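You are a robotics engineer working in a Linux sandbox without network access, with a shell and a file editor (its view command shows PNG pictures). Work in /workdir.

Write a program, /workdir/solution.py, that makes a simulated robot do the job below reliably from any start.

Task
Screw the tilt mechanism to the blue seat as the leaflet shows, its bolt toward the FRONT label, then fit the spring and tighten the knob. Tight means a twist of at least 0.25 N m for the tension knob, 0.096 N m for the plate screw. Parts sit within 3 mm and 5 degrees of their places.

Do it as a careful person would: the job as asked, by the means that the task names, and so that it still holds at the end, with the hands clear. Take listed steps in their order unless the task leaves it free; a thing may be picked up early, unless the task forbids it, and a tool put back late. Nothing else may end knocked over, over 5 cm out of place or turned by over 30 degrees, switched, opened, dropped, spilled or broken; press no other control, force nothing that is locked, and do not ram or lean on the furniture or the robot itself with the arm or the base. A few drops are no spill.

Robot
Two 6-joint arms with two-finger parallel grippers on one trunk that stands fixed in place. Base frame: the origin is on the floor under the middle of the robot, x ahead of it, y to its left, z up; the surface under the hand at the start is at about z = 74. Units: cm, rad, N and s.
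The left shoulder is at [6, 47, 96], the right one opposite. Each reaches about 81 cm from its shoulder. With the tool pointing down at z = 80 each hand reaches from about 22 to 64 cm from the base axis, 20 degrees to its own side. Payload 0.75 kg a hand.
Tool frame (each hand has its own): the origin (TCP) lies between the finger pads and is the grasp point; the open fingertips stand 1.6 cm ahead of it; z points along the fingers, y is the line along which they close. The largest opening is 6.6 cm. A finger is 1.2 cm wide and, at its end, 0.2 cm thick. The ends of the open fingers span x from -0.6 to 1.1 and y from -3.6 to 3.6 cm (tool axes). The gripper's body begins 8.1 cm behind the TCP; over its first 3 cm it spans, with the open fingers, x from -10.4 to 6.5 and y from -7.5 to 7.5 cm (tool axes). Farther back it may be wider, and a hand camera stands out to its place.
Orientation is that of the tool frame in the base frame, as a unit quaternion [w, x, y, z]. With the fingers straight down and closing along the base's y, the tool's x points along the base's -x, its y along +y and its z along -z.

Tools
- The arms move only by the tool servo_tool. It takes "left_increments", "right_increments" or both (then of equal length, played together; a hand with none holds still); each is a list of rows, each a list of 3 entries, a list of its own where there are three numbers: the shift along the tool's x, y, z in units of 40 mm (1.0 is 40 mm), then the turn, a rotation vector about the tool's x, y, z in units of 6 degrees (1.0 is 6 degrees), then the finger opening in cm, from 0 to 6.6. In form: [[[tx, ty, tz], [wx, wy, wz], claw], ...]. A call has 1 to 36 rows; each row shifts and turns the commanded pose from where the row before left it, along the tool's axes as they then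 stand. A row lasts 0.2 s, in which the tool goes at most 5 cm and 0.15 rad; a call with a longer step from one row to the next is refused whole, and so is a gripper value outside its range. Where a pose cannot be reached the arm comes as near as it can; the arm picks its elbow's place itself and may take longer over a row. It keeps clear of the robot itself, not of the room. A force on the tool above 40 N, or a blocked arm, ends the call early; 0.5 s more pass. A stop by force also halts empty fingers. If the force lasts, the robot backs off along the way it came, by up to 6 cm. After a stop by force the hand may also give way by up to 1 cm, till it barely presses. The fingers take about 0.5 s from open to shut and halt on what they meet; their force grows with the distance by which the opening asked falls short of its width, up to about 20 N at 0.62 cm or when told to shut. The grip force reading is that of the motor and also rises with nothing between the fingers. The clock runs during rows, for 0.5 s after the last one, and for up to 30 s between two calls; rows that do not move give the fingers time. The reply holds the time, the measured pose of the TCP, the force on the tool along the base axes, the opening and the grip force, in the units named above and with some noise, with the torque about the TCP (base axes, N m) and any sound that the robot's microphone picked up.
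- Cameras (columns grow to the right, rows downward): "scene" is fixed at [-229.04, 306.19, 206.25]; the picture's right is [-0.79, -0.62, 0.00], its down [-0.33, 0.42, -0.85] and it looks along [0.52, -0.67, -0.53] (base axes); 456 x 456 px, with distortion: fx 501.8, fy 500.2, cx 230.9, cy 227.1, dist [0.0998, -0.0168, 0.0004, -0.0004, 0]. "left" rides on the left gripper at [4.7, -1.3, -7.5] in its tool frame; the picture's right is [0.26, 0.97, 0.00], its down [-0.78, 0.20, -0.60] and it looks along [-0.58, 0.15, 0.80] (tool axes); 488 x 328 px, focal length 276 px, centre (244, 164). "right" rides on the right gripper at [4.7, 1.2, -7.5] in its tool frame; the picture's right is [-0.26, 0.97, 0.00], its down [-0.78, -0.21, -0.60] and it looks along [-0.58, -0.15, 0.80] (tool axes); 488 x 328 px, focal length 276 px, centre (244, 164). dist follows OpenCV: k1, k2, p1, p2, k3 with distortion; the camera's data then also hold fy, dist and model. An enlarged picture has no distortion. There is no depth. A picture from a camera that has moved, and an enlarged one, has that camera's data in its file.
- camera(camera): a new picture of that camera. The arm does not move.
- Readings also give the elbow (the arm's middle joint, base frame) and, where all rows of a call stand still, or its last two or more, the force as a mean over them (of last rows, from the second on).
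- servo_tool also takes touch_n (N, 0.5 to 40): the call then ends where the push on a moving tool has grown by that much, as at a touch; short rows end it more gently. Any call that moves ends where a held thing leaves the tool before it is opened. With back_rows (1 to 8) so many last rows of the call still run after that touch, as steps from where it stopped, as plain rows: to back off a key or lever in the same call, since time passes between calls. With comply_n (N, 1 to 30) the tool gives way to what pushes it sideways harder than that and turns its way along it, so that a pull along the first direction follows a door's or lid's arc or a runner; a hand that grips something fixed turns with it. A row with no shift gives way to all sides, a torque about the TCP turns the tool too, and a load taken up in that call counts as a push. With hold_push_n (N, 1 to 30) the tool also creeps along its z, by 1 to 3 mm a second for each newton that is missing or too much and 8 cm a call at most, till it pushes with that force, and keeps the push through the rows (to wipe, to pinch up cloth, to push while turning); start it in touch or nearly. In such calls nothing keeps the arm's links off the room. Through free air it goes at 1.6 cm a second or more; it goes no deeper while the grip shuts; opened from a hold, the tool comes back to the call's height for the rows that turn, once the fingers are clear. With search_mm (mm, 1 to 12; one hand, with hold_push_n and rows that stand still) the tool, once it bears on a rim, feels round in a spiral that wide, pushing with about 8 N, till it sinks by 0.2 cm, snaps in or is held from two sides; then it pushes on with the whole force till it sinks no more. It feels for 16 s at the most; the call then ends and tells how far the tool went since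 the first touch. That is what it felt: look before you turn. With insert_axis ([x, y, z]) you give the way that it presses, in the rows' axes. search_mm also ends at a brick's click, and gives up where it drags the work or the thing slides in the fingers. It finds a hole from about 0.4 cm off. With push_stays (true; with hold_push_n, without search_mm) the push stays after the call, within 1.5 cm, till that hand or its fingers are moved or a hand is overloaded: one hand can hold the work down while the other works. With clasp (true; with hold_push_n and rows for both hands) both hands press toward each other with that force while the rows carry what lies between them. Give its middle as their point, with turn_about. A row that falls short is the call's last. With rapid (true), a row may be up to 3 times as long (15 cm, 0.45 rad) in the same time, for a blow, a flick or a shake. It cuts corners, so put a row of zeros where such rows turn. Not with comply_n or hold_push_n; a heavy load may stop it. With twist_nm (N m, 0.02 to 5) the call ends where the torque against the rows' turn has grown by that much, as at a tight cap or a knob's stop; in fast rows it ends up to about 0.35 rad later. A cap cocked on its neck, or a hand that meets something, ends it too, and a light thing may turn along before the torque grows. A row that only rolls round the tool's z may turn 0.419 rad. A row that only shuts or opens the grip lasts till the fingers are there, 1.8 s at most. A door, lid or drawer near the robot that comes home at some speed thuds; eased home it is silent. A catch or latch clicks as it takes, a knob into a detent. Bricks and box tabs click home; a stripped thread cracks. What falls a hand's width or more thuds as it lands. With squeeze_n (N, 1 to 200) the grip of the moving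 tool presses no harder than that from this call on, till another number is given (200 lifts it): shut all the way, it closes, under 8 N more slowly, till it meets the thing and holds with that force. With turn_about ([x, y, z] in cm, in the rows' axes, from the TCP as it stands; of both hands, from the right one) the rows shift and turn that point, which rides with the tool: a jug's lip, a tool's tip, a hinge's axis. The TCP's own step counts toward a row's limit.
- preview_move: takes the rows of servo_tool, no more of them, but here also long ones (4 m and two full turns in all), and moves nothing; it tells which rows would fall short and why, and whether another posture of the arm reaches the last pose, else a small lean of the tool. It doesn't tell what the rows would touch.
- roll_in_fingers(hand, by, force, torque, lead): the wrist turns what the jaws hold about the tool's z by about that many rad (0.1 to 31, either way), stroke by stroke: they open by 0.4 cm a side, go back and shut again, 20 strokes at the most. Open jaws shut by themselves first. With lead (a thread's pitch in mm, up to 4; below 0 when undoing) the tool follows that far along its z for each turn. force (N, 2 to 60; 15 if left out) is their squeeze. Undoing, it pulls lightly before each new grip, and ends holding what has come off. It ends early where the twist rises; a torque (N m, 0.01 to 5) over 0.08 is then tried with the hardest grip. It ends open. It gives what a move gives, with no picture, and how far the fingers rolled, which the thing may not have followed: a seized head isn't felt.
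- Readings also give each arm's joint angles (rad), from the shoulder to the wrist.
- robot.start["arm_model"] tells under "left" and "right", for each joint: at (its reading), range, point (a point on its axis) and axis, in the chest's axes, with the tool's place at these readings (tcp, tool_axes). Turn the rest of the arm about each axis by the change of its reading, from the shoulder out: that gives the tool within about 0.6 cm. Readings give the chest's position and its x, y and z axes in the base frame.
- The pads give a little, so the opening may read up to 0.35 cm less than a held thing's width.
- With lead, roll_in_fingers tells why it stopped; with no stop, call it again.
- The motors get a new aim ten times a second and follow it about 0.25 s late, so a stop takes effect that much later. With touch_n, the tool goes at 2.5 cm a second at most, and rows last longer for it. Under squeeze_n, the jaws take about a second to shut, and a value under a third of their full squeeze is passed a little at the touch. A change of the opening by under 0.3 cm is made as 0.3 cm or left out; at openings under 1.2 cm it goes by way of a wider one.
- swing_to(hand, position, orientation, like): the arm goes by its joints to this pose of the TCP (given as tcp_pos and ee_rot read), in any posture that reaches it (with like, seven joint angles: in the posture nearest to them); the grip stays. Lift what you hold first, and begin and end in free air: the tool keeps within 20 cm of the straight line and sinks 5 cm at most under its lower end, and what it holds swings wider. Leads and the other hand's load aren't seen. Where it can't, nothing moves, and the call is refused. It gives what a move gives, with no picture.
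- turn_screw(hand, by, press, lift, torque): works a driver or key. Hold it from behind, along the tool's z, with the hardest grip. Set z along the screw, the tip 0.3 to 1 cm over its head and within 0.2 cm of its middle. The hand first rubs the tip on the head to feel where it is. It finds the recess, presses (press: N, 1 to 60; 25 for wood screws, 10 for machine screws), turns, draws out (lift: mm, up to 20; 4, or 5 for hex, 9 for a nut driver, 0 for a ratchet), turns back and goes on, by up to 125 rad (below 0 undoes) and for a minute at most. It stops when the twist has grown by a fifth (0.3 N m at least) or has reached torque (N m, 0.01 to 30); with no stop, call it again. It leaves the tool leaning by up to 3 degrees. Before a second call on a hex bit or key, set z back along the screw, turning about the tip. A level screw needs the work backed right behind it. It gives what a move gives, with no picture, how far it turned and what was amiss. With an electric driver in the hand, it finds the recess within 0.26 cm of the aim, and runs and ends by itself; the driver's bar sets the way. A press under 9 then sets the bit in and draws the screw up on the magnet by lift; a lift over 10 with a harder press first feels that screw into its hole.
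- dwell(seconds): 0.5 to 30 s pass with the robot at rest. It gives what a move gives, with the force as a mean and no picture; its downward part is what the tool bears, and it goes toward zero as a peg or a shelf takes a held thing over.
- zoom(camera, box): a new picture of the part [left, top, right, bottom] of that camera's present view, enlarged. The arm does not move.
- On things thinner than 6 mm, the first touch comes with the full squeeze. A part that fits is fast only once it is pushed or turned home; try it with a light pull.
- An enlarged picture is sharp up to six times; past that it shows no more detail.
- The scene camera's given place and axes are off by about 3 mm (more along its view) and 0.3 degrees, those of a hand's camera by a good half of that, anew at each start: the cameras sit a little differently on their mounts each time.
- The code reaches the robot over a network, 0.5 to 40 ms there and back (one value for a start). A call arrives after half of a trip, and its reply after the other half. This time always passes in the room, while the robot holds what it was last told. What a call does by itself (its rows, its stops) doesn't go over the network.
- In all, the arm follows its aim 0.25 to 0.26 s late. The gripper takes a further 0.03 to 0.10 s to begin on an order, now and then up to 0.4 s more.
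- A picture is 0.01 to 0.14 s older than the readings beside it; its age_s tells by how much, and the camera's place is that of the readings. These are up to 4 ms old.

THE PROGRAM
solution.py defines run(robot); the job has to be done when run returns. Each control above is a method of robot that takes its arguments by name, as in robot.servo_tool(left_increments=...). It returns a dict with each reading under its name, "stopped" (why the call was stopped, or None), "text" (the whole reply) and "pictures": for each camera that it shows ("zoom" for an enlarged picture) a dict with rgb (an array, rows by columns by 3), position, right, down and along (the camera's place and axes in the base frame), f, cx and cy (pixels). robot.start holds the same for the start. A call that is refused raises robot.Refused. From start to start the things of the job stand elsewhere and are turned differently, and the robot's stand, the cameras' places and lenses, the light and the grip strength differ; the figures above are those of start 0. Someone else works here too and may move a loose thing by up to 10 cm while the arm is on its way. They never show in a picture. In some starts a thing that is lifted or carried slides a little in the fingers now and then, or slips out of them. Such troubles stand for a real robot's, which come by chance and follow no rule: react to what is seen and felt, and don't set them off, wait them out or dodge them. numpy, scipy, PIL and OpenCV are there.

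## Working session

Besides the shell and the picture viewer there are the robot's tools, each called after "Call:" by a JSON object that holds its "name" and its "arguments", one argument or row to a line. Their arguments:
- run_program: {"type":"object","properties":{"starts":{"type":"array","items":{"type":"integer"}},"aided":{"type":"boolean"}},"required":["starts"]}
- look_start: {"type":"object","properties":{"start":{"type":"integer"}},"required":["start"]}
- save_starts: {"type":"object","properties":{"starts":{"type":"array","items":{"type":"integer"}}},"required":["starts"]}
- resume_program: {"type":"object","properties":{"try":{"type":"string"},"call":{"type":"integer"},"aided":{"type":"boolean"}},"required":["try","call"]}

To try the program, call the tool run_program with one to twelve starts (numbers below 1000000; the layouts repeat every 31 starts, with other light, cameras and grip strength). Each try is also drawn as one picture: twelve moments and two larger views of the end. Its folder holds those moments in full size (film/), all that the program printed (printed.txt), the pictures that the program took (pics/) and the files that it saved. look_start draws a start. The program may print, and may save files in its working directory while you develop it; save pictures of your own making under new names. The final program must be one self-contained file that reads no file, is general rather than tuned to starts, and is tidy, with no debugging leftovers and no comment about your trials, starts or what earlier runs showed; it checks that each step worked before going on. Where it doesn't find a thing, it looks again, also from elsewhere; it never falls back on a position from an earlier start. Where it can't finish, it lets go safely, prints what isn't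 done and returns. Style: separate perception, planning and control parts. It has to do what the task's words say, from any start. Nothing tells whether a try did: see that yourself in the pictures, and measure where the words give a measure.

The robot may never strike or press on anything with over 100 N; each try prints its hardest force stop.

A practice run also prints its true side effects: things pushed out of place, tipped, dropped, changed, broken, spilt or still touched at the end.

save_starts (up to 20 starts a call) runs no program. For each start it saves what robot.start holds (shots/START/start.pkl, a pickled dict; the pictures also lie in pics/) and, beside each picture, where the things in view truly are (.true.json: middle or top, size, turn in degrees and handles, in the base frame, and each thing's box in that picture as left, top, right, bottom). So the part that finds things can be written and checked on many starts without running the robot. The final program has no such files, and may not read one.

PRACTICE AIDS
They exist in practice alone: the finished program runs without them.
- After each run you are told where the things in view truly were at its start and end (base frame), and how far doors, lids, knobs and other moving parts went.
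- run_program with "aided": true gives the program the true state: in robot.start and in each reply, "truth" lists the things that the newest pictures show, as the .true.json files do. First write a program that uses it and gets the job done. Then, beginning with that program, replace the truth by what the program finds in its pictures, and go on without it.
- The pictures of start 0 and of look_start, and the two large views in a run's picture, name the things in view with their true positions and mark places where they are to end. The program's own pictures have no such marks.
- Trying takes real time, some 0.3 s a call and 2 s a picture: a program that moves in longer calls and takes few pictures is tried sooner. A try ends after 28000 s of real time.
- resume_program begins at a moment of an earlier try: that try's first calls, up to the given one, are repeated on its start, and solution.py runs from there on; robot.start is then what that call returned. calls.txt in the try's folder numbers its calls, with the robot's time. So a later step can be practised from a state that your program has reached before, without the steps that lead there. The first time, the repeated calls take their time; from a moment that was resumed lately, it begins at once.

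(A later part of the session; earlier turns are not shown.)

```bash
cd /workdir && ls && wc -l src/*.py && cat mk.sh final.sh ov.sh sh.sh
```

```text
D.pkl
ard.pkl
calall.pkl
ck.sh
dev
dl.sh
drv.pkl
final.sh
last.sh
lg.py
lin.pkl
m1.png
m2.png
mk.sh
mm.py
mont.py
o.txt
old
ov.sh
par.sh
pics
runs
sh.sh
shots
solution.py
src
src_bak_0020
src_bak_0030
src_bak_2140
src_bak_2230
start0
t1.py
t10.py
t11.py
t12.py
t13.py
t14.py
t15.py
t16.py
t17.py
t18.py
t19.py
t2.py
t20.py
t21.py
t22.py
t23.py
t24.py
t25.py
t26.py
t27.py
t28.py
t29.py
t3.py
t30.py
t31.py
t32.py
t33.py
t34.py
t35.py
t36.py
t4.py
t40.py
t41.py
t42.py
t43.py
t44.py
t45.py
t46.py
t47.py
t48.py
t49.py
t5.py
t50.py
t51.py
t52.py
t53.py
t54.py
t55.py
t56.py
t57.py
t58.py
t6.py
t60.py
t61.py
t62.py
t63.py
t64.py
t65.py
t66.py
t67.py
t68.py
t69.py
t7.py
t70.py
t71.py
t72.py
t73.py
t74.py
t75.py
t76.py
t77.py
t78.py
t79.py
t8.py
t80.py
t81.py
t82.py
t9.py
tab.py
tab2.py
   249 src/10_geometry.py
   391 src/20_vision.py
   174 src/25_parts.py
   279 src/30_perception.py
   325 src/40_planning.py
   342 src/50_control.py
   229 src/60_task.py
   135 src/61_salvage.py
   209 src/62_mechanism.py
   169 src/63_screws.py
   354 src/64_driver.py
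   175 src/65_bolt.py
    32 src/70_main.py
  3063 total
#!/bin/bash
cd /workdir; cat src/[1-6]*.py dev/rec2.py "$@" > solution.py
#!/bin/bash
cd /workdir; cat src/[1-7]*.py | grep -v '^ *dbg(\|# dbg$' > solution.py; python -m pyflakes solution.py 2>/dev/null; python -c "import ast;ast.parse(open('solution.py').read())"; wc -l solution.py
#!/bin/bash
for r in runs/$1*; do echo -n "== $r: "; grep 'checkpoint\|TROUBLE\|Failure:\|Error\|Bumped:\|Dropped:\|NoPath:\|SHOULDER' $r/o.txt | sed 's/  */ /g;s/<run_path>.//' | cut -c1-${W:-110} | awk '/checkpoint/{printf "%s:%s ", $3,$5; next}{printf "\n   %s ", $0}'; echo; done
#!/bin/bash
# sh.sh N [pattern to drop] : shows the log of a run
for d in runs/$1*; do echo "== $d"; grep -v '^    \|^  File\|^$' $d/o.txt | grep -v "${2:-@@@}" | sed 's/  */ /g' | cut -c1-${W:-150} | tail -${N:-70}; done
```

```bash
cd /workdir && cat src/10_geometry.py src/20_vision.py src/25_parts.py
```

```text
import contextlib
import itertools
import math
from collections import namedtuple

import cv2
import numpy as np
from scipy.optimize import least_squares, nnls
from scipy.spatial import ConvexHull
from scipy.spatial.transform import Rotation

# ======================================================================================
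# Geometry and arm kinematics (cm, rad)
# ======================================================================================

UP = np.array([0.0, 0.0, 1.0])
DOWN = np.diag([-1.0, 1.0, -1.0])
deg = math.radians


class Failure(Exception):
    """A step could not be done."""


def rot_x(a):
    c, s = math.cos(a), math.sin(a)
    return np.array([[1.0, 0, 0], [0, c, -s], [0, s, c]])


def rot_y(a):
    c, s = math.cos(a), math.sin(a)
    return np.array([[c, 0, s], [0, 1.0, 0], [-s, 0, c]])


def rot_z(a):
    c, s = math.cos(a), math.sin(a)
    return np.array([[c, -s, 0], [s, c, 0], [0, 0, 1.0]])


def exp_rot(v):
    return cv2.Rodrigues(np.asarray(v, float).reshape(3, 1))[0]


def log_rot(R):
    return Rotation.from_matrix(R).as_rotvec()


def nearest_rotation(M):
    u, _, vt = np.linalg.svd(M)
    return u @ vt


def unit(v):
    return np.asarray(v, float) / np.linalg.norm(v)


def norm(v):
    return float(np.linalg.norm(v))


def wrap(a, period=2 * math.pi):
    return (a + period / 2) % period - period / 2


def turn_between(a, b):
    """The shortest rotation that takes direction a to direction b."""
    a, b = unit(a), unit(b)
    axis = np.cross(a, b)
    return exp_rot(axis / max(norm(axis), 1e-12) * math.atan2(norm(axis), a @ b))


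class Pose:
    """A rigid placement: x -> R x + p."""

    def __init__(self, p=(0.0, 0.0, 0.0), R=None):
        self.p = np.array(p, float)
        self.R = np.eye(3) if R is None else np.array(R, float)

    def __call__(self, points):
        return np.asarray(points, float) @ self.R.T + self.p

    def __matmul__(self, other):
        return Pose(self(other.p), self.R @ other.R)

    def inverse(self):
        return Pose(-self.R.T @ self.p, self.R.T)

    def shifted(self, offset):
        return Pose(self.p + np.asarray(offset, float), self.R)

    def nudged(self, v):
        """Shifted by v[:3] and turned about its own origin by the rotation vector v[3:]."""
        return Pose(self.p + v[:3], exp_rot(v[3:6]) @ self.R)

    def turned_about(self, point, R):
        return Pose(point + R @ (self.p - point), R @ self.R)

    def toward(self, other, share):
        return self.nudged(np.r_[other.p - self.p, log_rot(other.R @ self.R.T)] * share)

    @property
    def yaw(self):
        return math.atan2(self.R[1, 0], self.R[0, 0])


def leaning(azimuth, lean, roll=0.0):
    """A tool orientation: leaned from straight down toward an azimuth, then rolled about its z."""
    return rot_z(azimuth) @ rot_y(-lean) @ DOWN @ rot_z(roll)


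class Arm:
    """One arm. Joint vectors are motor readings; the calibration maps them to true poses."""

    LOW = np.array([-3.054, -1.815, 0.035, -3.054, -1.833, -3.054])
    HIGH = np.array([3.054, 1.222, 3.107, 3.054, 2.199, 3.054])
    # Spread of the calibration: joint zeros, shift and tilt of the base, shift and turn of the camera.
    SPREAD = np.array([0.015, 0.01, 0.01, 0.03, 0.03, 0.05, 0.15, 0.15, 0.2] + [0.006] * 2 + [0.22] * 3 + [0.003] * 3)

    def __init__(self, name, start):
        model = start["arm_model"][name]
        points = np.array(model["point"])
        self.name = name
        self.side = 1.0 if name == "right" else -1.0
        self.shoulder = np.round(points[1] + start["chest position"], 1)
        self.upper = np.array([5.96, 0.0, 30.0])
        self.fore = 30.0
        self.hand = 19.97
        s = self.side
        self.nominal_mount = Pose([4.714, 1.25 * s, -7.51], nearest_rotation(
            [[-0.2563 * s, -0.7760, -0.5764], [0.9666, -0.2057 * s, -0.1529 * s], [0.0, -0.5963, 0.8028]]))
        self.calibrate(np.zeros(len(self.SPREAD)))

    def calibrate(self, values):
        self.values = np.array(values)
        self.zero = self.values[:6]
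        tilt = exp_rot([values[9], values[10], 0.0])
        self.base = Pose(self.shoulder + values[6:9] - tilt @ self.shoulder, tilt)
        self.mount = self.nominal_mount.nudged(self.values[11:17])

    def chain(self, q):
        """Nominal tool pose, a point on each joint's axis, and the axes."""
        s = self.side
        R1 = rot_z(s * q[0])
        R2 = R1 @ rot_y(q[1])
        R3 = R2 @ rot_y(q[2])
        R4 = R3 @ rot_z(s * q[3])
        R5 = R4 @ rot_y(q[4])
        R6 = R5 @ rot_z(s * q[5])
        elbow = self.shoulder + R2 @ self.upper
        wrist = elbow + R3[:, 2] * self.fore
        points = np.array([self.shoulder, self.shoulder, elbow, wrist, wrist, wrist])
        axes = np.array([s * UP, R1[:, 1], R1[:, 1], s * R3[:, 2], R4[:, 1], s * R5[:, 2]])
        return Pose(wrist + R6[:, 2] * self.hand, R6), points, axes

    def links(self, postures):
        """For many postures at once: true elbows, wrists and tool orientations."""
        q = np.atleast_2d(postures) + self.zero
        s = self.side
        upper = Rotation.from_euler("ZY", np.c_[s * q[:, 0], q[:, 1]]).as_matrix()
        fore = Rotation.from_euler("ZY", np.c_[s * q[:, 0], q[:, 1] + q[:, 2]]).as_matrix()
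        tool = fore @ Rotation.from_euler("ZYZ", q[:, 3:] * [s, 1, s]).as_matrix()
        elbow = self.shoulder + upper @ self.upper
        return self.base(elbow), self.base(elbow + fore[:, :, 2] * self.fore), self.base.R @ tool

    def tool(self, q):
        return self.base @ self.chain(q + self.zero)[0]

    def bearing(self, point):
        """The azimuth in which a point lies from the shoulder."""
        return math.atan2(point[1] - self.shoulder[1], point[0] - self.shoulder[0])

    def camera(self, q):
        return self.tool(q) @ self.mount

    def jacobian(self, q, point=(0.0, 0.0, 0.0)):
        pose, points, axes = self.chain(q)
        return np.vstack([np.cross(axes, pose(point) - points).T, axes.T])

    def weight(self, q):
        """The torque (N m) that the arm's own weight puts on each joint."""
        pose, points, axes = self.chain(q)
        parts = (0.3 * points[1] + 0.7 * points[2], 7.8, 2), ((points[2] + points[3]) / 2, 5.4, 3), \
            (pose([-0.5, 0, -11]), 7.4, 6)
        return sum((np.cross(place - points, -newtons * UP) * axes).sum(1) * (np.arange(6) < joints)
                   for place, newtons, joints in parts) / 100

    def joints_of(self, reply):
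        """The joint readings, sharpened by the finer reading of the tool's pose."""
        q = np.delete(np.array(reply[self.name + "_joint angles"], float), 2)
        w, x, y, z = reply[self.name + "_ee_rot"]
        pose, J = self.chain(q)[0], self.jacobian(q)
        turn = log_rot(Rotation.from_quat([x, y, z, w]).as_matrix() @ pose.R.T)
        A = np.vstack([J[:3] / 0.012, J[3:] / 0.0008, np.eye(6) / 0.0006])
        b = np.r_[(reply[self.name + "_tcp_pos"] - pose.p) / 0.012, turn / 0.0008, np.zeros(6)]
        return q + np.linalg.lstsq(A, b, rcond=None)[0]

    def postures(self, pose, margin=0.05):
        """The elbow-up joint vectors that put the tool at a true pose."""
        pose = self.base.inverse() @ pose
        d = pose.p - pose.R[:, 2] * self.hand - self.shoulder
        length, offset = norm(self.upper), math.atan2(self.upper[0], self.upper[2])
        c = (d @ d - length ** 2 - self.fore ** 2) / (2 * length * self.fore)
        if abs(c) >= 1:
            return []
        bend, pan = math.acos(c), math.atan2(d[1], d[0])
        lift = (math.atan2(math.hypot(d[0], d[1]), d[2]) - offset
                - math.atan2(self.fore * math.sin(bend), length + self.fore * c))
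        M = (rot_z(pan) @ rot_y(lift + bend + offset)).T @ pose.R
        found = []
        for k in (1.0, -1.0):
            q = np.array([self.side * pan, lift, bend + offset,
                          self.side * math.atan2(k * M[1, 2], k * M[0, 2]),
                          k * math.acos(min(1.0, max(-1.0, M[2, 2]))),
                          self.side * math.atan2(k * M[2, 1], -k * M[2, 0])])
            if (q > self.LOW + margin).all() and (q < self.HIGH - margin).all():
                found.append(q - self.zero)
        return found

    def between(self, a, b, count):
        """Postures from a to b on which the tool turns evenly about one axis; None if the wrist cannot follow."""
        path = np.linspace(a, b, count) + self.zero
        begin, end = self.chain(path[0])[0].R, self.chain(path[-1])[0].R
        tool = Rotation.from_rotvec(np.outer(np.linspace(0, 1, count), log_rot(end @ begin.T))).as_matrix() @ begin
        fore = Rotation.from_euler("ZY", np.c_[self.side * path[:, 0], path[:, 1] + path[:, 2]]).as_matrix()
        M, k = fore.transpose(0, 2, 1) @ tool, math.copysign(1.0, path[0, 4])
        path[:, 3] = self.side * np.arctan2(k * M[:, 1, 2], k * M[:, 0, 2])
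        path[:, 4] = k * np.arccos(M[:, 2, 2].clip(-1, 1))
        path[:, 5] = self.side * np.arctan2(k * M[:, 2, 1], -k * M[:, 2, 0])
        path -= self.zero
        smooth = np.abs(np.diff(path, axis=0)).max() < 0.5 and norm(path[-1] - b) < 0.01
        return path if smooth and (path > self.LOW + 0.02).all() and (path < self.HIGH - 0.02).all() else None

    def without_shoulder(self, q, pose, point, swivel):
        """A posture with the shoulder's lift as in q, in which a point of the tool lies as in a pose.

        The tool tilts as little as needed, or, with swivel, turns about the vertical instead.
        """
        weights = np.array([1.0, 1.0, 1.0, 20.0, 20.0, 0.3]) if swivel else np.array([1.0, 1.0, 1.0, 1.0, 1.0, 1.0])
        for _ in range(12):
            now = self.tool(q)
            miss = np.r_[pose(point) - now(point), log_rot(pose.R @ now.R.T)] * weights
            change = np.insert(np.linalg.lstsq(np.delete(self.jacobian(q, point), 1, 1) * weights[:, None], miss, rcond=None)[0], 1, 0.0)
            q = q + change * min(1.0, 0.1 / (np.abs(change).max() + 1e-9))
        return q

    def solve(self, pose, near, margin=0.05):
        """The posture for a pose that lies nearest to another one, or None."""
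        return min(self.postures(pose, margin), key=lambda q: norm(q - near), default=None)


# ======================================================================================
# Perception
# ======================================================================================

FOCAL = 275.5
SIZE = np.array([488.0, 328.0])


class View:
    """A picture of a hand's camera. Its place follows the arm's calibration."""

    FINGER = np.array([(x, y, z) for xs, ys, z in (((-0.6, 0.6), (-0.05, 0.3), 1.7), ((-2.0, 2.4), (-0.05, 2.0), -2.8),
                                                   ((-2.8, 3.3), (-0.05, 2.6), -4.6), ((-2.8, 3.3), (-0.05, 2.6), -6.2))
                       for x in xs for y in ys])
    FINGER_FACES = ConvexHull(FINGER).equations

    def __init__(self, arm, q, gap, picture=None, spheres=None):
        """spheres are the centres and radii that cover the other arm."""
        self.arm = arm
        self.q = q
        self.gap = gap
        self.spheres = spheres
        self.f, self.centre = FOCAL, SIZE / 2
        self._clear = None
        if picture is not None:
            self.rgb = picture["rgb"].astype(np.float32)
            self.f, self.centre = picture["f"], np.array([picture["cx"], picture["cy"]])

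    @property
    def pose(self):
        return self.arm.camera(self.q)

    def project(self, points):
        local = self.pose.inverse()(points)
        return local[..., :2] / np.maximum(local[..., 2:], 0.1) * self.f + self.centre

    def rays(self, pixels):
        flat = (np.asarray(pixels, float) - self.centre) / self.f
        return np.concatenate([flat, np.ones_like(flat[..., :1])], axis=-1) @ self.pose.R.T

    def on_level(self, pixels, z):
        """Where the pixels' rays meet a level plane."""
        rays, eye = self.rays(pixels), self.pose.p
        return eye + rays * (z - eye[2]) / rays[..., 2:]

    def shows(self, points, border=1.0, slack=0.1):
        """Which points lie in the picture and not behind a finger or the other arm."""
        pixels = self.project(points)
        seen = ((pixels > border) & (pixels < SIZE - border)).all(-1)
        eye = self.arm.mount.p
        sight = self.arm.tool(self.q).inverse()(points) - eye
        for side in (np.array([1, 1, 1]), np.array([1, -1, 1])):
            outside = self.FINGER_FACES[:, :3] @ (eye * side - [0, self.gap / 2, 0]) + self.FINGER_FACES[:, 3] - slack
            rate = (sight * side) @ self.FINGER_FACES[:, :3].T + 1e-9
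            crossing = -outside / rate
            seen &= np.where(rate < 0, crossing, 0).max(-1) > np.where(rate > 0, crossing, 1).min(-1).clip(max=1)
        if self.spheres is not None:
            sight, centres = points - self.pose.p, self.spheres[0] - self.pose.p
            along, length = sight @ centres.T, (sight ** 2).sum(-1, keepdims=True)
            share = np.clip(along / length, 0, 1)
            seen &= ((centres ** 2).sum(1) - 2 * share * along + share ** 2 * length > self.spheres[1] ** 2).all(-1)
        return seen

    def clear(self):
        """A coarse picture of where distant things would show."""
        if self._clear is None:
            pixels = np.dstack(np.meshgrid(np.arange(2, SIZE[0], 4), np.arange(2, SIZE[1], 4)))
            self._clear = self.shows(self.pose.p + 60 * self.rays(pixels), 0, 0.3).astype(np.uint8)
        return self._clear

    def sample(self, points):
        """The colours at a grid of points in space."""
        pixels = (self.project(points) - 0.5).astype(np.float32)
        return cv2.remap(self.rgb, pixels[..., 0], pixels[..., 1], cv2.INTER_CUBIC, borderMode=cv2.BORDER_REPLICATE)

    def grain(self, point):
        """The size of a pixel at a point."""
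        return norm(point - self.pose.p) / self.f


def brightness(rgb):
    return np.log(np.maximum(rgb.mean(-1), 0) + 25)


def faint(rgb):
    """Brightness, for edges of little contrast."""
    return 2.5 * brightness(rgb)


def warmth(rgb):
    """High for yellow, orange and wood; near zero for grey, black and steel."""
    return 4 * (rgb[..., 0] - rgb[..., 2]) / (np.maximum(rgb.sum(-1), 0) + 90)


def redness(rgb):
    """High for wood; near zero for the table, grey and steel."""
    return 12 * (rgb[..., 0] - rgb[..., 1]) / (np.maximum(rgb.sum(-1), 0) + 90)


def yellowness(rgb):
    """High for the electric driver's body in any light; low for the table, wood and the rest."""
    return 3 * (rgb[..., :2].min(-1) - rgb[..., 2]) / (np.maximum(rgb.sum(-1), 0) + 25)


def yellow_patches(rgb):
    """1 on patches of strong yellow and on what they enclose; else 0."""
    mask = np.uint8(cv2.GaussianBlur(yellowness(rgb), (0, 0), 1.0) > 0.6)
    return np.float32(cv2.drawContours(mask, cv2.findContours(mask, cv2.RETR_EXTERNAL, cv2.CHAIN_APPROX_SIMPLE)[0], -1, 1, -1))


def green_or_red(rgb):
    """1 for strong green, -1 for strong red; else 0."""
< truncated lines 363-524 >
...) * step
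        found.append((float(scores[row, column]), Pose(centre + np.r_[offset, 0], rot_z(yaws[row, column]))))
        cv2.circle(scores, (int(column), int(row)), apart, -1.0, -1)
    return found


def search(views, outlines, centre, half, step, yaws=(0.0,), count=1, needed=0.6):
    """The places within half of a centre where level outlines match the views best: (score, pose) pairs."""
    rim = math.ceil(max(np.linalg.norm(o.points[:, :2], axis=1).max() for o in outlines) / step) + 1
    outlines = outlines + [Outline(o.points - abs(o.depth) * UP, o.outward, o.shade) for o in outlines if abs(o.depth) > 1]
    layers = []
    for z, shade, glossy in dict.fromkeys((o.points[0, 2], o.shade, o.glossy) for o in outlines):
        plans = [Plan(view, centre + z * UP, half + rim * step, step) for view in views]
        own = [o for o in outlines if (o.points[0, 2], o.shade, o.glossy) == (z, shade, glossy)]
        maps = [[*facing(*plan.slopes(shade), glossy), plan.seen] for plan in plans]
        layers.append((np.vstack([o.points for o in own]), np.vstack([o.outward for o in own]), glossy,
                       np.sum(maps, axis=0, dtype=np.float32)))
    enough = 1.15 * needed * sum(len(o.points) for o in outlines) * min(len(views), 1.5)
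    best = turn = None
    for yaw in yaws:
        sums = 0
        for points, outward, glossy, maps in layers:
            cells = np.round(points @ rot_z(yaw).T / step).astype(int) + rim
            kernels = np.zeros((3, 2 * rim + 1, 2 * rim + 1), np.float32)
            for kernel, values in zip(kernels, [*facing(*(outward @ rot_z(yaw).T).T[:2], glossy), 1.0]):
                np.add.at(kernel, (cells[:, 1], cells[:, 0]), values)
            sums = sums + np.array([cv2.filter2D(image, -1, kernel)[rim:-rim, rim:-rim]
                                    for image, kernel in zip(maps, kernels)])
        score = (sums[0] + sums[1]) / np.maximum(sums[2], enough)
        turn = np.full(score.shape, yaw) if best is None else np.where(score > best, yaw, turn)
        best = score if best is None else np.maximum(best, score)
    return peaks(best, turn, centre, step, count, rim)


def resting(profile, tilt):
    """The pose of a round thing, given by rings (z, radius), that rests at a tilt with its middle over the origin."""
    z, radius = np.transpose(profile)
    lowest = (z * math.cos(tilt) - radius * math.sin(tilt)).min()
    return Pose([-math.sin(tilt) * (z.min() + z.max()) / 2, 0, -lowest], rot_y(tilt))


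def silhouette(rings, pose, eye, step, rim):
    """The cells of a plan round the origin that a round thing, given by rings (z, radius), hides from an eye."""
    mask = np.zeros((2 * rim + 1,) * 2, np.uint8)
    points = np.array([pose(Outline.circle([0, 0, z], radius, count=24).points) for z, radius in rings])
    sights = points - eye
    cells = np.round(16 * ((points[..., :2] - points[..., 2:] * sights[..., :2] / sights[..., 2:]) / step + rim))
    for pair in zip(cells, cells[1:]):
        cv2.fillConvexPoly(mask, cv2.convexHull(np.vstack(pair).astype(np.int32)), 1, shift=4)
    return mask


def correlate(image, kernel):
    rim = len(kernel) // 2
    return cv2.filter2D(np.float32(image), -1, np.float32(kernel))[rim:-rim, rim:-rim]


class Patch:
    """The look of a round thing within which a shade is high. From the score sure on, it counts as found."""

    def __init__(self, profile, shade, sure=0.47):
        self.profile = profile
        self.shade = shade
        self.sure = sure

    def maps(self, view, centre, half, step):
        plan = Plan(view, centre, half, step, self.shade(view.rgb))
        return np.where(plan.seen, plan.image, 0.3)

    def scores(self, image, pose, eye, step, rim):
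        z, radius = np.transpose(self.profile)
        longer = [(z.min() - 0.4 * np.ptp(z), radius.min()), (z.max() + 0.4 * np.ptp(z), radius.min())]
        inside, line = (silhouette(rings, pose, eye, step, rim) for rings in (self.profile, longer))
        around = cv2.dilate(inside, cv2.getStructuringElement(cv2.MORPH_ELLIPSE, (2 * round(0.55 * radius.max() / step) + 1,) * 2))
        within, beside, beyond = (correlate(image, mask / max(mask.sum(), 8)) for mask in (inside, around - inside, line > around))
        return within - np.maximum(beside, 0.7 * beyond)


class Contour:
    """The look of a dark round thing with a disc on each end: (z, radius, 1 if lighter or -1 if darker)."""

    def __init__(self, profile, discs, sure=0.4):
        self.profile = profile
        self.discs = discs
        self.sure = sure

    @staticmethod
    def maps(view, centre, half, step):
        plan = Plan(view, centre, half, step)
        slopes = plan.slopes(brightness)
        return [*slopes, *facing(*slopes, True), plan.seen]

    def scores(self, maps, pose, eye, step, rim):
        image = -np.float32(silhouette(self.profile, pose, eye, step, rim))
        for z, radius, shade in self.discs:
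            if (pose.inverse()(eye)[2] - z) * (1 if z > 0 else -1) > 0:
                image += shade * np.float32(silhouette([(z, radius)] * 2, pose, eye, step, rim))
        x, y = (-cv2.Sobel(cv2.GaussianBlur(image, (0, 0), 0.6), -1, *order) for order in ((1, 0), (0, 1)))
        size = np.hypot(x, y) + 1e-6
        kernels = [0.4 * x, 0.4 * y, *(0.6 * part / size for part in facing(x, y, True)), size]
        *parts, shown = (correlate(one, kernel) for one, kernel in zip(maps, kernels))
        return sum(parts) / np.maximum(shown, 0.8 * size.sum())


def search_shape(views, look, tilt, centre, half, step, yaws, count=1):
    """The places round a point of the ground where a thing of some look seems to rest at a tilt: (score, pose) pairs."""
    rest, (z, radius) = resting(look.profile, tilt), np.transpose(look.profile)
    lift = rest([0, 0, np.average(z, weights=radius ** 2)])[2] * UP
    rim = math.ceil((0.75 * np.ptp(z) + 1.6 * radius.max()) / step)
    maps = [look.maps(view, centre + lift, half + rim * step, step) for view in views]
    best = turn = None
    for yaw in yaws:
        score = np.mean([look.scores(own, Pose(-lift, rot_z(yaw)) @ rest, view.pose.p - centre - lift, step, rim)
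                         for view, own in zip(views, maps)], axis=0)
        turn = np.full(score.shape, yaw) if best is None else np.where(score > best, yaw, turn)
        best = score if best is None else np.maximum(best, score)
    return [(score, pose @ rest) for score, pose in peaks(best, turn, centre, step, count, round(0.7 * np.ptp(z) / step))]


# ---- the things: their sizes, and the edges by which they are known

TABLE = 74.0


def grid(xs, ys, z=0.0):
    return np.array([[(x, y, z) for x in xs] for y in ys])


class Seat:
    """Frame: the middle of the inserts, on the upturned underside; x toward the FRONT label."""

    TOP = TABLE + 5.8
    HOLES = np.array([[10.5, 7.5, 0], [-10.5, 7.5, 0], [-10.5, -7.5, 0], [10.5, -7.5, 0]])
    NUT = [Outline.circle([0, 0, 0], 0.92), Outline.circle([0, 0, 0], 0.29, -1, count=24),
           Outline.circle([0, 0, 0], 0.92, shade=warmth, count=24)]
    BORE, BORE_DEPTH = 0.3, 1.52
    BOXES = [((-18, -19, -4.2), (18, 19, 0)), ((-16.8, -17.8, -5.8), (16.8, 17.8, 0))]
    CORNER = 10.0
    FREE = np.array([[0, -11.5, 0], [7.5, 13, 0], [-15, 0, 0], [15, 0, 0]])
    LABEL = grid(np.linspace(12.8, 15.2, 7), np.linspace(-3.5, 3.5, 15))


def middle_of(kind):
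    """The middle of a round thing, in its own frame."""
    heights = [z for z, _ in kind.PROFILE]
    return (min(heights) + max(heights)) / 2 * UP


def mirrored(quarter):
    """A polygon from its corners in the first quadrant."""
    half = np.vstack([quarter, np.array(quarter)[::-1] * [-1, 1]])
    return np.vstack([half, -half])


class Mechanism:
    """Frame: the middle of the holes, on the plate's underside; x toward the bolt."""

    NAME, STEP, PERIOD, SCORE, SHARE = "tilt mechanism", 0.3, 2 * math.pi, 0.35, 0.35
    PLATE, HOLE = 0.28, 0.367
    BOLT = np.array([5.5, 0.0, 9.76])
    BOLT_END = [Outline.circle([0, 0, 0], 0.3, count=70, glossy=True), Outline.circle([0, 0, -0.2], 0.4, glossy=True)]
    RIM = Outline.polygon(mirrored([(11.52, 0.5), (11.65, 3.3), (12.0, 6.0), (12.0, 8.3), (11.5, 8.9), (9.3, 8.9),
                                    (8.7, 8.2), (8.05, 6.85), (6.8, 5.6), (4.6, 4.8), (0.5, 4.64)]),
                          PLATE, -1, 0.6, depth=-PLATE)
    MARKS = [Outline.rectangle((-10.0, -2.3), (-8.0, 2.3), PLATE), Outline.circle([-2.2, 0, 5.08], 1.9, count=32),
             Outline.circle([-2.2, 0, 5.08], 1.5, -1, count=32)]
    EDGES = [RIM] + MARKS
    BOXES = [((-12, -9, 0), (12, 9, 0.3)), ((-4.7, -2.8, 0), (8.2, 2.8, 4.0)), ((-4.1, -1.9, 0), (-0.3, 1.9, 5.1)),
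             ((5.0, -0.5, 0), (6.0, 0.5, 9.8)), ((-3.4, 0, 0), (-1.6, 13, 3.2)), ((-5.5, 12, 0), (0.5, 19.7, 3.2))]
    SPHERES = ([(x, y, 0.6, 0.6) for x in (-11.4, 11.4) for y in (-8.3, -3, 3, 8.3)]
               + [(x, 0, 2.5, 2.8) for x in (-3, 2, 6)] + [(5.5, 0, 9, 0.8), (-2.5, 11, 2.3, 1), (-2.5, 17.5, 2.3, 2.2)])
    WEIGHT, WIDTH = 11.0, 5.57
    GRIPS = [Pose([0.3, 0, z], leaning(0, deg(lean))) for z, lean in ((2.3, 0), (2.3, 12), (2.6, 25), (3.0, 38))]
    # Places on the housing's walls that a fingertip can push, and the way of the push.
    PUSHES = np.array([[(x, -2.8, 3.0), (0, 1, 0)] for x in (-3.9, 0.8, 3.0, 7.4)]
                      + [[(x, 2.8, 3.0), (0, -1, 0)] for x in (0.3, 3.0, 7.4)]
                      + [[(x, y, 3.0), (way, 0, 0)] for x, way in ((-4.7, 1), (8.2, -1)) for y in (-1.9, 0, 1.9)]
                      + [[(x, 2.8 * side, 3.0), unit((way, -side, 0))] for x, way in ((-4.7, 1), (8.2, -1)) for side in (-1, 1)])
    MIDDLE_OF_WEIGHT, GYRATION = np.array([0.8, 0.6, 0.0]), 8.0


class ScrewBlock:
    NAME, STEP, PERIOD, SCORE, SHARE = "screw block", 0.25, math.pi, 0.25, 0.4
    EDGES = [Outline.rectangle((-7.5, -2.2), (7.5, 2.2), 2.0, shade=redness, depth=2.0)]
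    HEADS = np.array([[x, 0, 3.15] for x in (-5.25, -1.75, 1.75, 5.25)])
    BOXES = [((-7.5, -2.2, 0), (7.5, 2.2, 2.0)), ((-5.8, -0.5, 0), (5.8, 0.5, 3.15))]


class Screw:
    """Frame: the middle of the head's top."""

    NAME = "screw"
    TIP = np.array([0.0, 0.0, -2.0])
    STANDING, SEATED = Seat.TOP + 1.3, Seat.TOP + 0.66
    ON_PLATE = [Outline.circle([0, 0, 0], 0.41, count=70), Outline.circle([0, 0, -0.13], 0.525, count=70, glossy=True)]
    ON_WOOD = [Outline.circle([0, 0, -0.13], 0.525, -1, count=90, shade=redness)]
    PROFILE = [(0, 0.41), (-0.13, 0.525), (-0.38, 0.525), (-0.38, 0.3), (-1.9, 0.3), (-2.0, 0.21)]
    LOOK, SIZE, TILTS = Patch(PROFILE, glitter), 2.0, (0, 79, 180)
    SPHERES = [(0, 0, -0.3, 0.55), (0, 0, -1.6, 0.4)]
    OPENING, WIDTHS, NEAR = 2.4, (0.88, 1.12), 0.8

    @staticmethod
    def grasp(place, R):
        """The tool's pose that holds the head by the lower corner of the fingertips."""
        return Pose(place(-0.25 * UP) - R @ [-0.33 * R[2, 0], 0.0, 1.3], R)


class Spring:
    NAME, STEP, PERIOD, SCORE, SHARE = "spring", 0.12, 0, 0.4, 0.3
    HEIGHT, GRIP, SEATED = 4.0, 2.7, Seat.TOP + 4.05
    EDGES = [Outline.circle([0, 0, 3.8], 1.05, -1), Outline.circle([0, 0, 3.8], 1.43, -1, shade=warmth, depth=-3.6)]
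    RING = [Outline.circle([0, 0, 3.8], 1.05, -1), Outline.circle([0, 0, 3.8], 1.43)]
    PROFILE = [(0, 1.43), (HEIGHT, 1.43)]
    LOOK, SIZE, TILTS = Patch(PROFILE, glitter), 5.0, (0, 90)
    BOXES = [((-1.5, -1.5, 0), (1.5, 1.5, HEIGHT))]
    SPHERES = [(0, 0, 1, 1.8), (0, 0, 3, 1.8)]
    OPENING, WIDTHS, NEAR = 5.0, (2.6, 3.15), 5.2

    @classmethod
    def grasp(cls, place, R):
        return Pose(place(cls.GRIP * UP), R)


class Knob:
    NAME, STEP, PERIOD, SCORE, SHARE = "tension knob", 0.15, 0, 0.55, 0.5
    HEIGHT, GRIP, SEATED = 4.8, 3.4, Seat.TOP + 6.25
    EDGES = [Outline.circle([0, 0, HEIGHT], 2.08), Outline.circle([0, 0, HEIGHT], 0.42, -1, count=24)]
    PROFILE = [(0, 2.25), (0.8, 2.68), (4.2, 2.65), (HEIGHT, 2.35)]
    LOOK, SIZE, TILTS = Contour(PROFILE, [(0, 1.72, -1), (HEIGHT, 2.08, 1)]), 6.0, (0, 90, 180)
    BOXES = [((-2.6, -2.6, 0), (2.6, 2.6, HEIGHT))]
    SPHERES = [(0, 0, 2.4, 3.3)]
    OPENING, WIDTHS, NEAR = 6.6, (4.3, 5.5), 5.2
    TRAVEL = 0.75

    @classmethod
    def grasp(cls, place, R):
        return Pose(place(cls.GRIP * UP), R)


class ToolBlock:
    """Frame: x toward the electric driver's hole."""

    NAME, STEP, PERIOD, SCORE, SHARE = "tool block", 0.3, math.pi, 0.2, 0.3
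    EDGES = [Outline.rectangle((-9.5, -3.5), (9.5, 3.5), 7.0, shade=redness, depth=7.0, spacing=0.4)]
    TOP, HOLE = TABLE + 7.0, np.array([4.2, 0.0, 0.6])
    MOUTH = [Outline.circle([0, 0, 0], 0.6, -1, count=80)]
    BOXES = [((-9.5, -3.5, 0), (9.5, 3.5, 7.0)), ((-6.0, -1.8, 0), (-2.4, 1.8, 19.7))]
    TOOLS = (-7, -3, 0), (7, 3, 23)   # holds the driver in either hole


class Driver:
    """Frame: the tip of the bit; y toward the green end of the way bar."""

    NAME, STEP, PERIOD, SCORE, SHARE = "electric screwdriver", 0.08, math.pi / 2, 0.3, 0.35
    LENGTH = 22.0
    EDGES = [Outline.polygon(mirrored([(0.5, 0.08), (0.08, 0.08), (0.08, 0.5)]), LENGTH, -1, 0.08, shade=warmth),
             Outline.rectangle((-2.05, -2.05), (2.05, 2.05), LENGTH - 0.2, shade=warmth, depth=10.5)]
    BOXES = [((-2.1, -2.8, 8.6), (2.1, 2.1, LENGTH)), ((-0.4, -0.4, 0), (0.4, 0.4, 9))]
    SPHERES = [(0, 0, z, 2.6) for z in (12.5, 16, 19.8)] + [(0, 0, 10, 2.2)] + [(0, 0, z, 0.5) for z in (0.5, 2, 3.5, 5, 6.5)]
    WEIGHT, WIDTH = 3.5, 4.16
    PROFILE = [(11.2, 2.2), (LENGTH, 2.2)]
    LOOK, SIZE, TILTS = Patch(PROFILE, yellow_patches, 0.6), 11.0, (90,)
    OPENING, WIDTHS, NEAR = 6.6, (3.9, 4.5), 5.2
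    BAR = np.array([[0.0, 2.2, 10.2], [0.0, -2.2, 10.2]])

    @classmethod
    def grasp(cls, place, R):
        return Pose(place(middle_of(cls)), R)

    @staticmethod
    def grip(height, face):
        """A grip from the side with the camera on top, from where it sees the bit."""
        return Pose(height * UP, leaning(face * math.pi / 2, deg(76), math.pi))

    @staticmethod
    def body(eye):
        """The sides and the lower edge of the yellow body as they show from an eye before one of its faces."""
        front = np.round(unit(eye * [1, 1, 0]))
        side = np.cross(UP, front)
        a, b = (1.45 * (front + k * side) + 11.85 * UP for k in (-1, 1))
        return [Outline.flank(start, end, 0.65, eye, toward, shade=yellowness)
                for start, end, toward in ((a, a + 9 * UP, -side), (b, b + 9 * UP, side), (a, b, front))]

    @staticmethod
    def bit(eye):
        """The end of the bit and the side of it that the way bar leaves free, as they show from such an eye."""
        front = np.round(unit(eye * [1, 1, 0]))
        side = unit(eye * [1, 1, 0] - front * (eye @ front))
        end = Outline.circle([0, 0, 0.95], 0.3, count=70)
        return [end.part(end.outward @ unit(2 * front + side) > -0.1),
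                Outline.flank(0.95 * UP, 2 * UP, 0.3, eye, side, 0.1), Outline.flank(2.2 * UP, 5 * UP, 0.33, eye, side)]
```

```bash
cd /workdir && sed -n 108,290p src/20_vision.py
```

```text
    mask = np.uint8(cv2.GaussianBlur(yellowness(rgb), (0, 0), 1.0) > 0.6)
    return np.float32(cv2.drawContours(mask, cv2.findContours(mask, cv2.RETR_EXTERNAL, cv2.CHAIN_APPROX_SIMPLE)[0], -1, 1, -1))


def green_or_red(rgb):
    """1 for strong green, -1 for strong red; else 0."""
    red, green, blue = np.moveaxis(rgb, -1, 0) / (rgb.sum(-1) + 25)
    return np.float32(green - np.maximum(red, blue) > 0.1) - (red - 2 * green + blue / 2 > 0.1)


def glitter(rgb):
    """Near 1 where the brightness changes from pixel to pixel, as on a thread or a coil; near 0 on smooth ground."""
    image = cv2.GaussianBlur(rgb.mean(-1), (0, 0), 0.7)
    rough = cv2.GaussianBlur((image - cv2.GaussianBlur(image, (0, 0), 1.5)) ** 2, (0, 0), 1.2) ** 2
    return rough / (rough + 60 * np.percentile(rough[::3, ::3], 35) + 0.3)


class Outline:
    """Points along an edge, with the directions that lead from its higher shade to its lower one.

    A wall of some depth may hang from the edge, facing outward (depth > 0) or inward (depth < 0).
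    Where that wall shows, the edge to be seen is its foot. A glossy edge may be brighter on either side.
    """

    def __init__(self, points, outward, shade=brightness, depth=0.0, glossy=False, along=None):
        """along is the direction of an edge that is not level."""
        self.points = np.array(points, float)
        self.outward = np.array(outward, float)
        self.along = np.cross(self.outward, UP) if along is None else np.array(along, float)
        self.shade = shade
        self.depth = depth
        self.glossy = glossy

    def part(self, which):
        return Outline(self.points[which], self.outward[which], self.shade, self.depth, self.glossy)

    @classmethod
    def circle(cls, centre, radius, sign=1, count=48, **options):
        """A level circle; with sign 1 the shade is higher inside."""
        angles = np.arange(count) * 2 * math.pi / count
        spokes = np.c_[np.cos(angles), np.sin(angles), np.zeros(count)]
        return cls(centre + radius * spokes, sign * spokes, **options)

    @classmethod
    def polygon(cls, corners, z, sign=1, spacing=0.3, **options):
        """A level polygon with its corners counter-clockwise."""
        points, outward = [], []
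        for a, b in zip(corners, np.roll(corners, -1, axis=0)):
            count, along = max(1, round(norm(b - a) / spacing)), unit(b - a)
            points += [[*(a + (b - a) * (i + 0.5) / count), z] for i in range(count)]
            outward += [[sign * along[1], -sign * along[0], 0.0]] * count
        return cls(points, outward, **options)

    @classmethod
    def rectangle(cls, low, high, z, **options):
        return cls.polygon(np.array([low, (high[0], low[1]), high, (low[0], high[1])], float), z, **options)

    @classmethod
    def flank(cls, a, b, radius, eye, toward, spacing=0.15, **options):
        """One side of a round bar from a to b, as it shows from an eye: the side that faces toward a direction."""
        along = unit(np.subtract(b, a))
        sight = np.cross(along, np.cross(a - eye, along))
        side, sine = unit(np.cross(along, sight)), radius / norm(sight)
        outward = side * math.copysign(math.sqrt(1 - sine ** 2), side @ toward) - unit(sight) * sine
        points = np.linspace(a, b, round(norm(np.subtract(b, a)) / spacing)) + radius * outward
        return cls(points, [outward] * len(points), along=along, **options)

    def at(self, pose, eye):
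        """The edge as it shows from a point when its thing is at a pose."""
        points, outward = pose(self.points), self.outward @ pose.R.T
        wall = self.depth * ((eye - points) * outward).sum(1) > 0
        return Outline(points - np.outer(wall * abs(self.depth), pose.R[:, 2]), outward, self.shade, along=self.along @ pose.R.T)

    def trace(self, view, reach):
        """For each point: how far outward the edge really lies, how clear it is (0 to 1), and if it is in view."""
        across = np.linalg.norm(view.project(self.points + 0.01 * self.outward) - view.project(self.points), axis=1)
        step = np.maximum(0.005 / np.maximum(across, 1e-6), reach / 30)
        marks = np.arange(-36, 37)
        offsets = step[:, None] * marks
        strip = self.shade(view.sample(self.points[:, None] + offsets[..., None] * self.outward[:, None]))
        fall = -cv2.sepFilter2D(strip, -1, np.float32([-1, -3, -4, -3, 0, 3, 4, 3, 1]) / 11, np.float32([1]))
        best = np.where(np.abs(offsets) <= np.maximum(reach, step[:, None]), fall, -9)[:, 1:-1].argmax(1) + 1
        before, peak, after = (fall[np.arange(len(best)), best + k] for k in (-1, 0, 1))
        fraction = np.clip((before - after) / np.minimum(2 * (before - 2 * peak + after), -1e-6), -1, 1)
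        found = (marks[best] + fraction) * step
        shown = view.shows(self.points + found[:, None] * self.outward, 3, 0.25)
        real = (peak >= before) & (peak >= after) & shown
        return found, real * np.clip(peak / 0.15 - 0.2, 0, 1), shown


def robust_solve(A, b, weights, scale, prior):
    """Least squares that lets go of residuals well beyond scale. Gives the solution and each row's last weight."""
    x = np.zeros(A.shape[1])
    for spread in scale * np.array([30, 10, 5, 3, 2, 1.5, 1, 1, 1]):
        w = weights / (1 + ((A @ x - b) / spread) ** 2) ** 2
        x = np.linalg.solve(A.T @ (A * w[:, None]) + np.diag((scale / np.asarray(prior)) ** 2), A.T @ (w * b))
    return x, w


def fit_outlines(views, outlines, pose, reach, free="xy", needed=0.6, frame=None):
    """Moves a pose until its outlines lie on the edges in the views.

    free names what may change: shifts (x, y, z) and turns (a, b, t) along the axes of a frame. Gives the pose and the
    share of the points in view that fit; if less than the needed part of them is in view, the rest count as misfits.
    """
    frame = frame or Pose(pose.p)
    prior = [(3.0 if name in "xyz" else 0.5) if name in free else 1e-7 for name in "xyzabt"] + [0.03] * len(outlines)
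    scale = max(0.02, 0.6 * min(view.grain(pose.p) for view in views))
    for share in (1.0, 0.5, 0.25):
        rows, misses, weights, in_view = [], [], [], 0
        for view, (k, outline) in itertools.product(views, enumerate(outlines)):
            placed = outline.at(pose, view.pose.p)
            found, clear, shown = placed.trace(view, max(reach * share, 2.5 * scale))
            sight = placed.points - view.pose.p
            normal = np.cross(placed.along, sight)
            normal *= (np.sign((normal * placed.outward).sum(1)) / np.linalg.norm(normal, axis=1))[:, None]
            slant = (normal * placed.outward).sum(1)
            growth = np.zeros((len(found), len(outlines)))
            growth[:, k] = 1
            rows.append(np.c_[normal @ frame.R, np.cross(placed.points - frame.p, normal) @ frame.R, growth])
            misses.append(found * slant)
            weights.append(clear)
            in_view += shown.sum()
        change, weights = robust_solve(np.vstack(rows), np.concatenate(misses), np.concatenate(weights), scale, prior)
        pose = pose.turned_about(frame.p, exp_rot(frame.R @ change[3:6])).shifted(frame.R @ change[:3])
    return pose, weights.sum() / max(in_view, needed * len(weights) / len(views))


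class Plan:
    """A view, or an image made from it, redrawn as seen from straight above, on the level of a centre point."""

    def __init__(self, view, centre, half, step, image=None):
        cells = math.ceil(half / step)
        size, camera = (2 * cells + 1,) * 2, view.pose
        corner = centre - [cells * step, cells * step, 0]
        local = camera.R.T @ np.c_[[step, 0, 0], [0, step, 0], corner - camera.p]
        image, spacing = view.rgb if image is None else image, step / view.grain(centre)
        if spacing > 1.3:
            image = cv2.GaussianBlur(image, (0, 0), 0.4 * spacing)

        def redrawn(source, shrink, **options):
            f, (cx, cy) = view.f / shrink, view.centre / shrink - 0.5
            return cv2.warpPerspective(source, np.array([[f, 0, cx], [0, f, cy], [0, 0, 1]]) @ local, size, **options)

        self.image = redrawn(image, 1, flags=cv2.INTER_CUBIC | cv2.WARP_INVERSE_MAP, borderMode=cv2.BORDER_REPLICATE)
        ahead = local[2, 0] * np.arange(size[0]) + local[2, 1] * np.arange(size[0])[:, None] + local[2, 2] > 1
        self.seen = ahead & (redrawn(view.clear(), 4, flags=cv2.INTER_NEAREST | cv2.WARP_INVERSE_MAP) > 0)
        self.blur = max(1.0, 0.8 * view.grain(centre) / step)

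    def slopes(self, shade):
        """The direction of the shade's fall; of unit length where there is a clear edge."""
        image = cv2.GaussianBlur(shade(self.image), (0, 0), self.blur)
        gx, gy = (cv2.Sobel(image, -1, *order) * self.blur / 8 for order in ((1, 0), (0, 1)))
        size = np.sqrt(gx ** 2 + gy ** 2 + 0.035 ** 2)
        return -gx / size * self.seen, -gy / size * self.seen


def facing(x, y, glossy):
    """A direction; for glossy edges with its angle doubled, so that opposite directions agree."""
    return (x * x - y * y, 2 * x * y) if glossy else (x, y)


def peaks(scores, yaws, centre, step, count, apart):
    """The highest scores of a plan, some cells apart, each with its pose."""
    found = []
    for _ in range(count):
        row, column = np.unravel_index(scores.argmax(), scores.shape)
        offset = (np.array([column, row]) - len(scores) // 2) * step
        found.append((float(scores[row, column]), Pose(centre + np.r_[offset, 0], rot_z(yaws[row, column]))))
        cv2.circle(scores, (int(column), int(row)), apart, -1.0, -1)
    return found


def search(views, outlines, centre, half, step, yaws=(0.0,), count=1, needed=0.6):
    """The places within half of a centre where level outlines match the views best: (score, pose) pairs."""
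    rim = math.ceil(max(np.linalg.norm(o.points[:, :2], axis=1).max() for o in outlines) / step) + 1
    outlines = outlines + [Outline(o.points - abs(o.depth) * UP, o.outward, o.shade) for o in outlines if abs(o.depth) > 1]
    layers = []
    for z, shade, glossy in dict.fromkeys((o.points[0, 2], o.shade, o.glossy) for o in outlines):
        plans = [Plan(view, centre + z * UP, half + rim * step, step) for view in views]
        own = [o for o in outlines if (o.points[0, 2], o.shade, o.glossy) == (z, shade, glossy)]
        maps = [[*facing(*plan.slopes(shade), glossy), plan.seen] for plan in plans]
        layers.append((np.vstack([o.points for o in own]), np.vstack([o.outward for o in own]), glossy,
```

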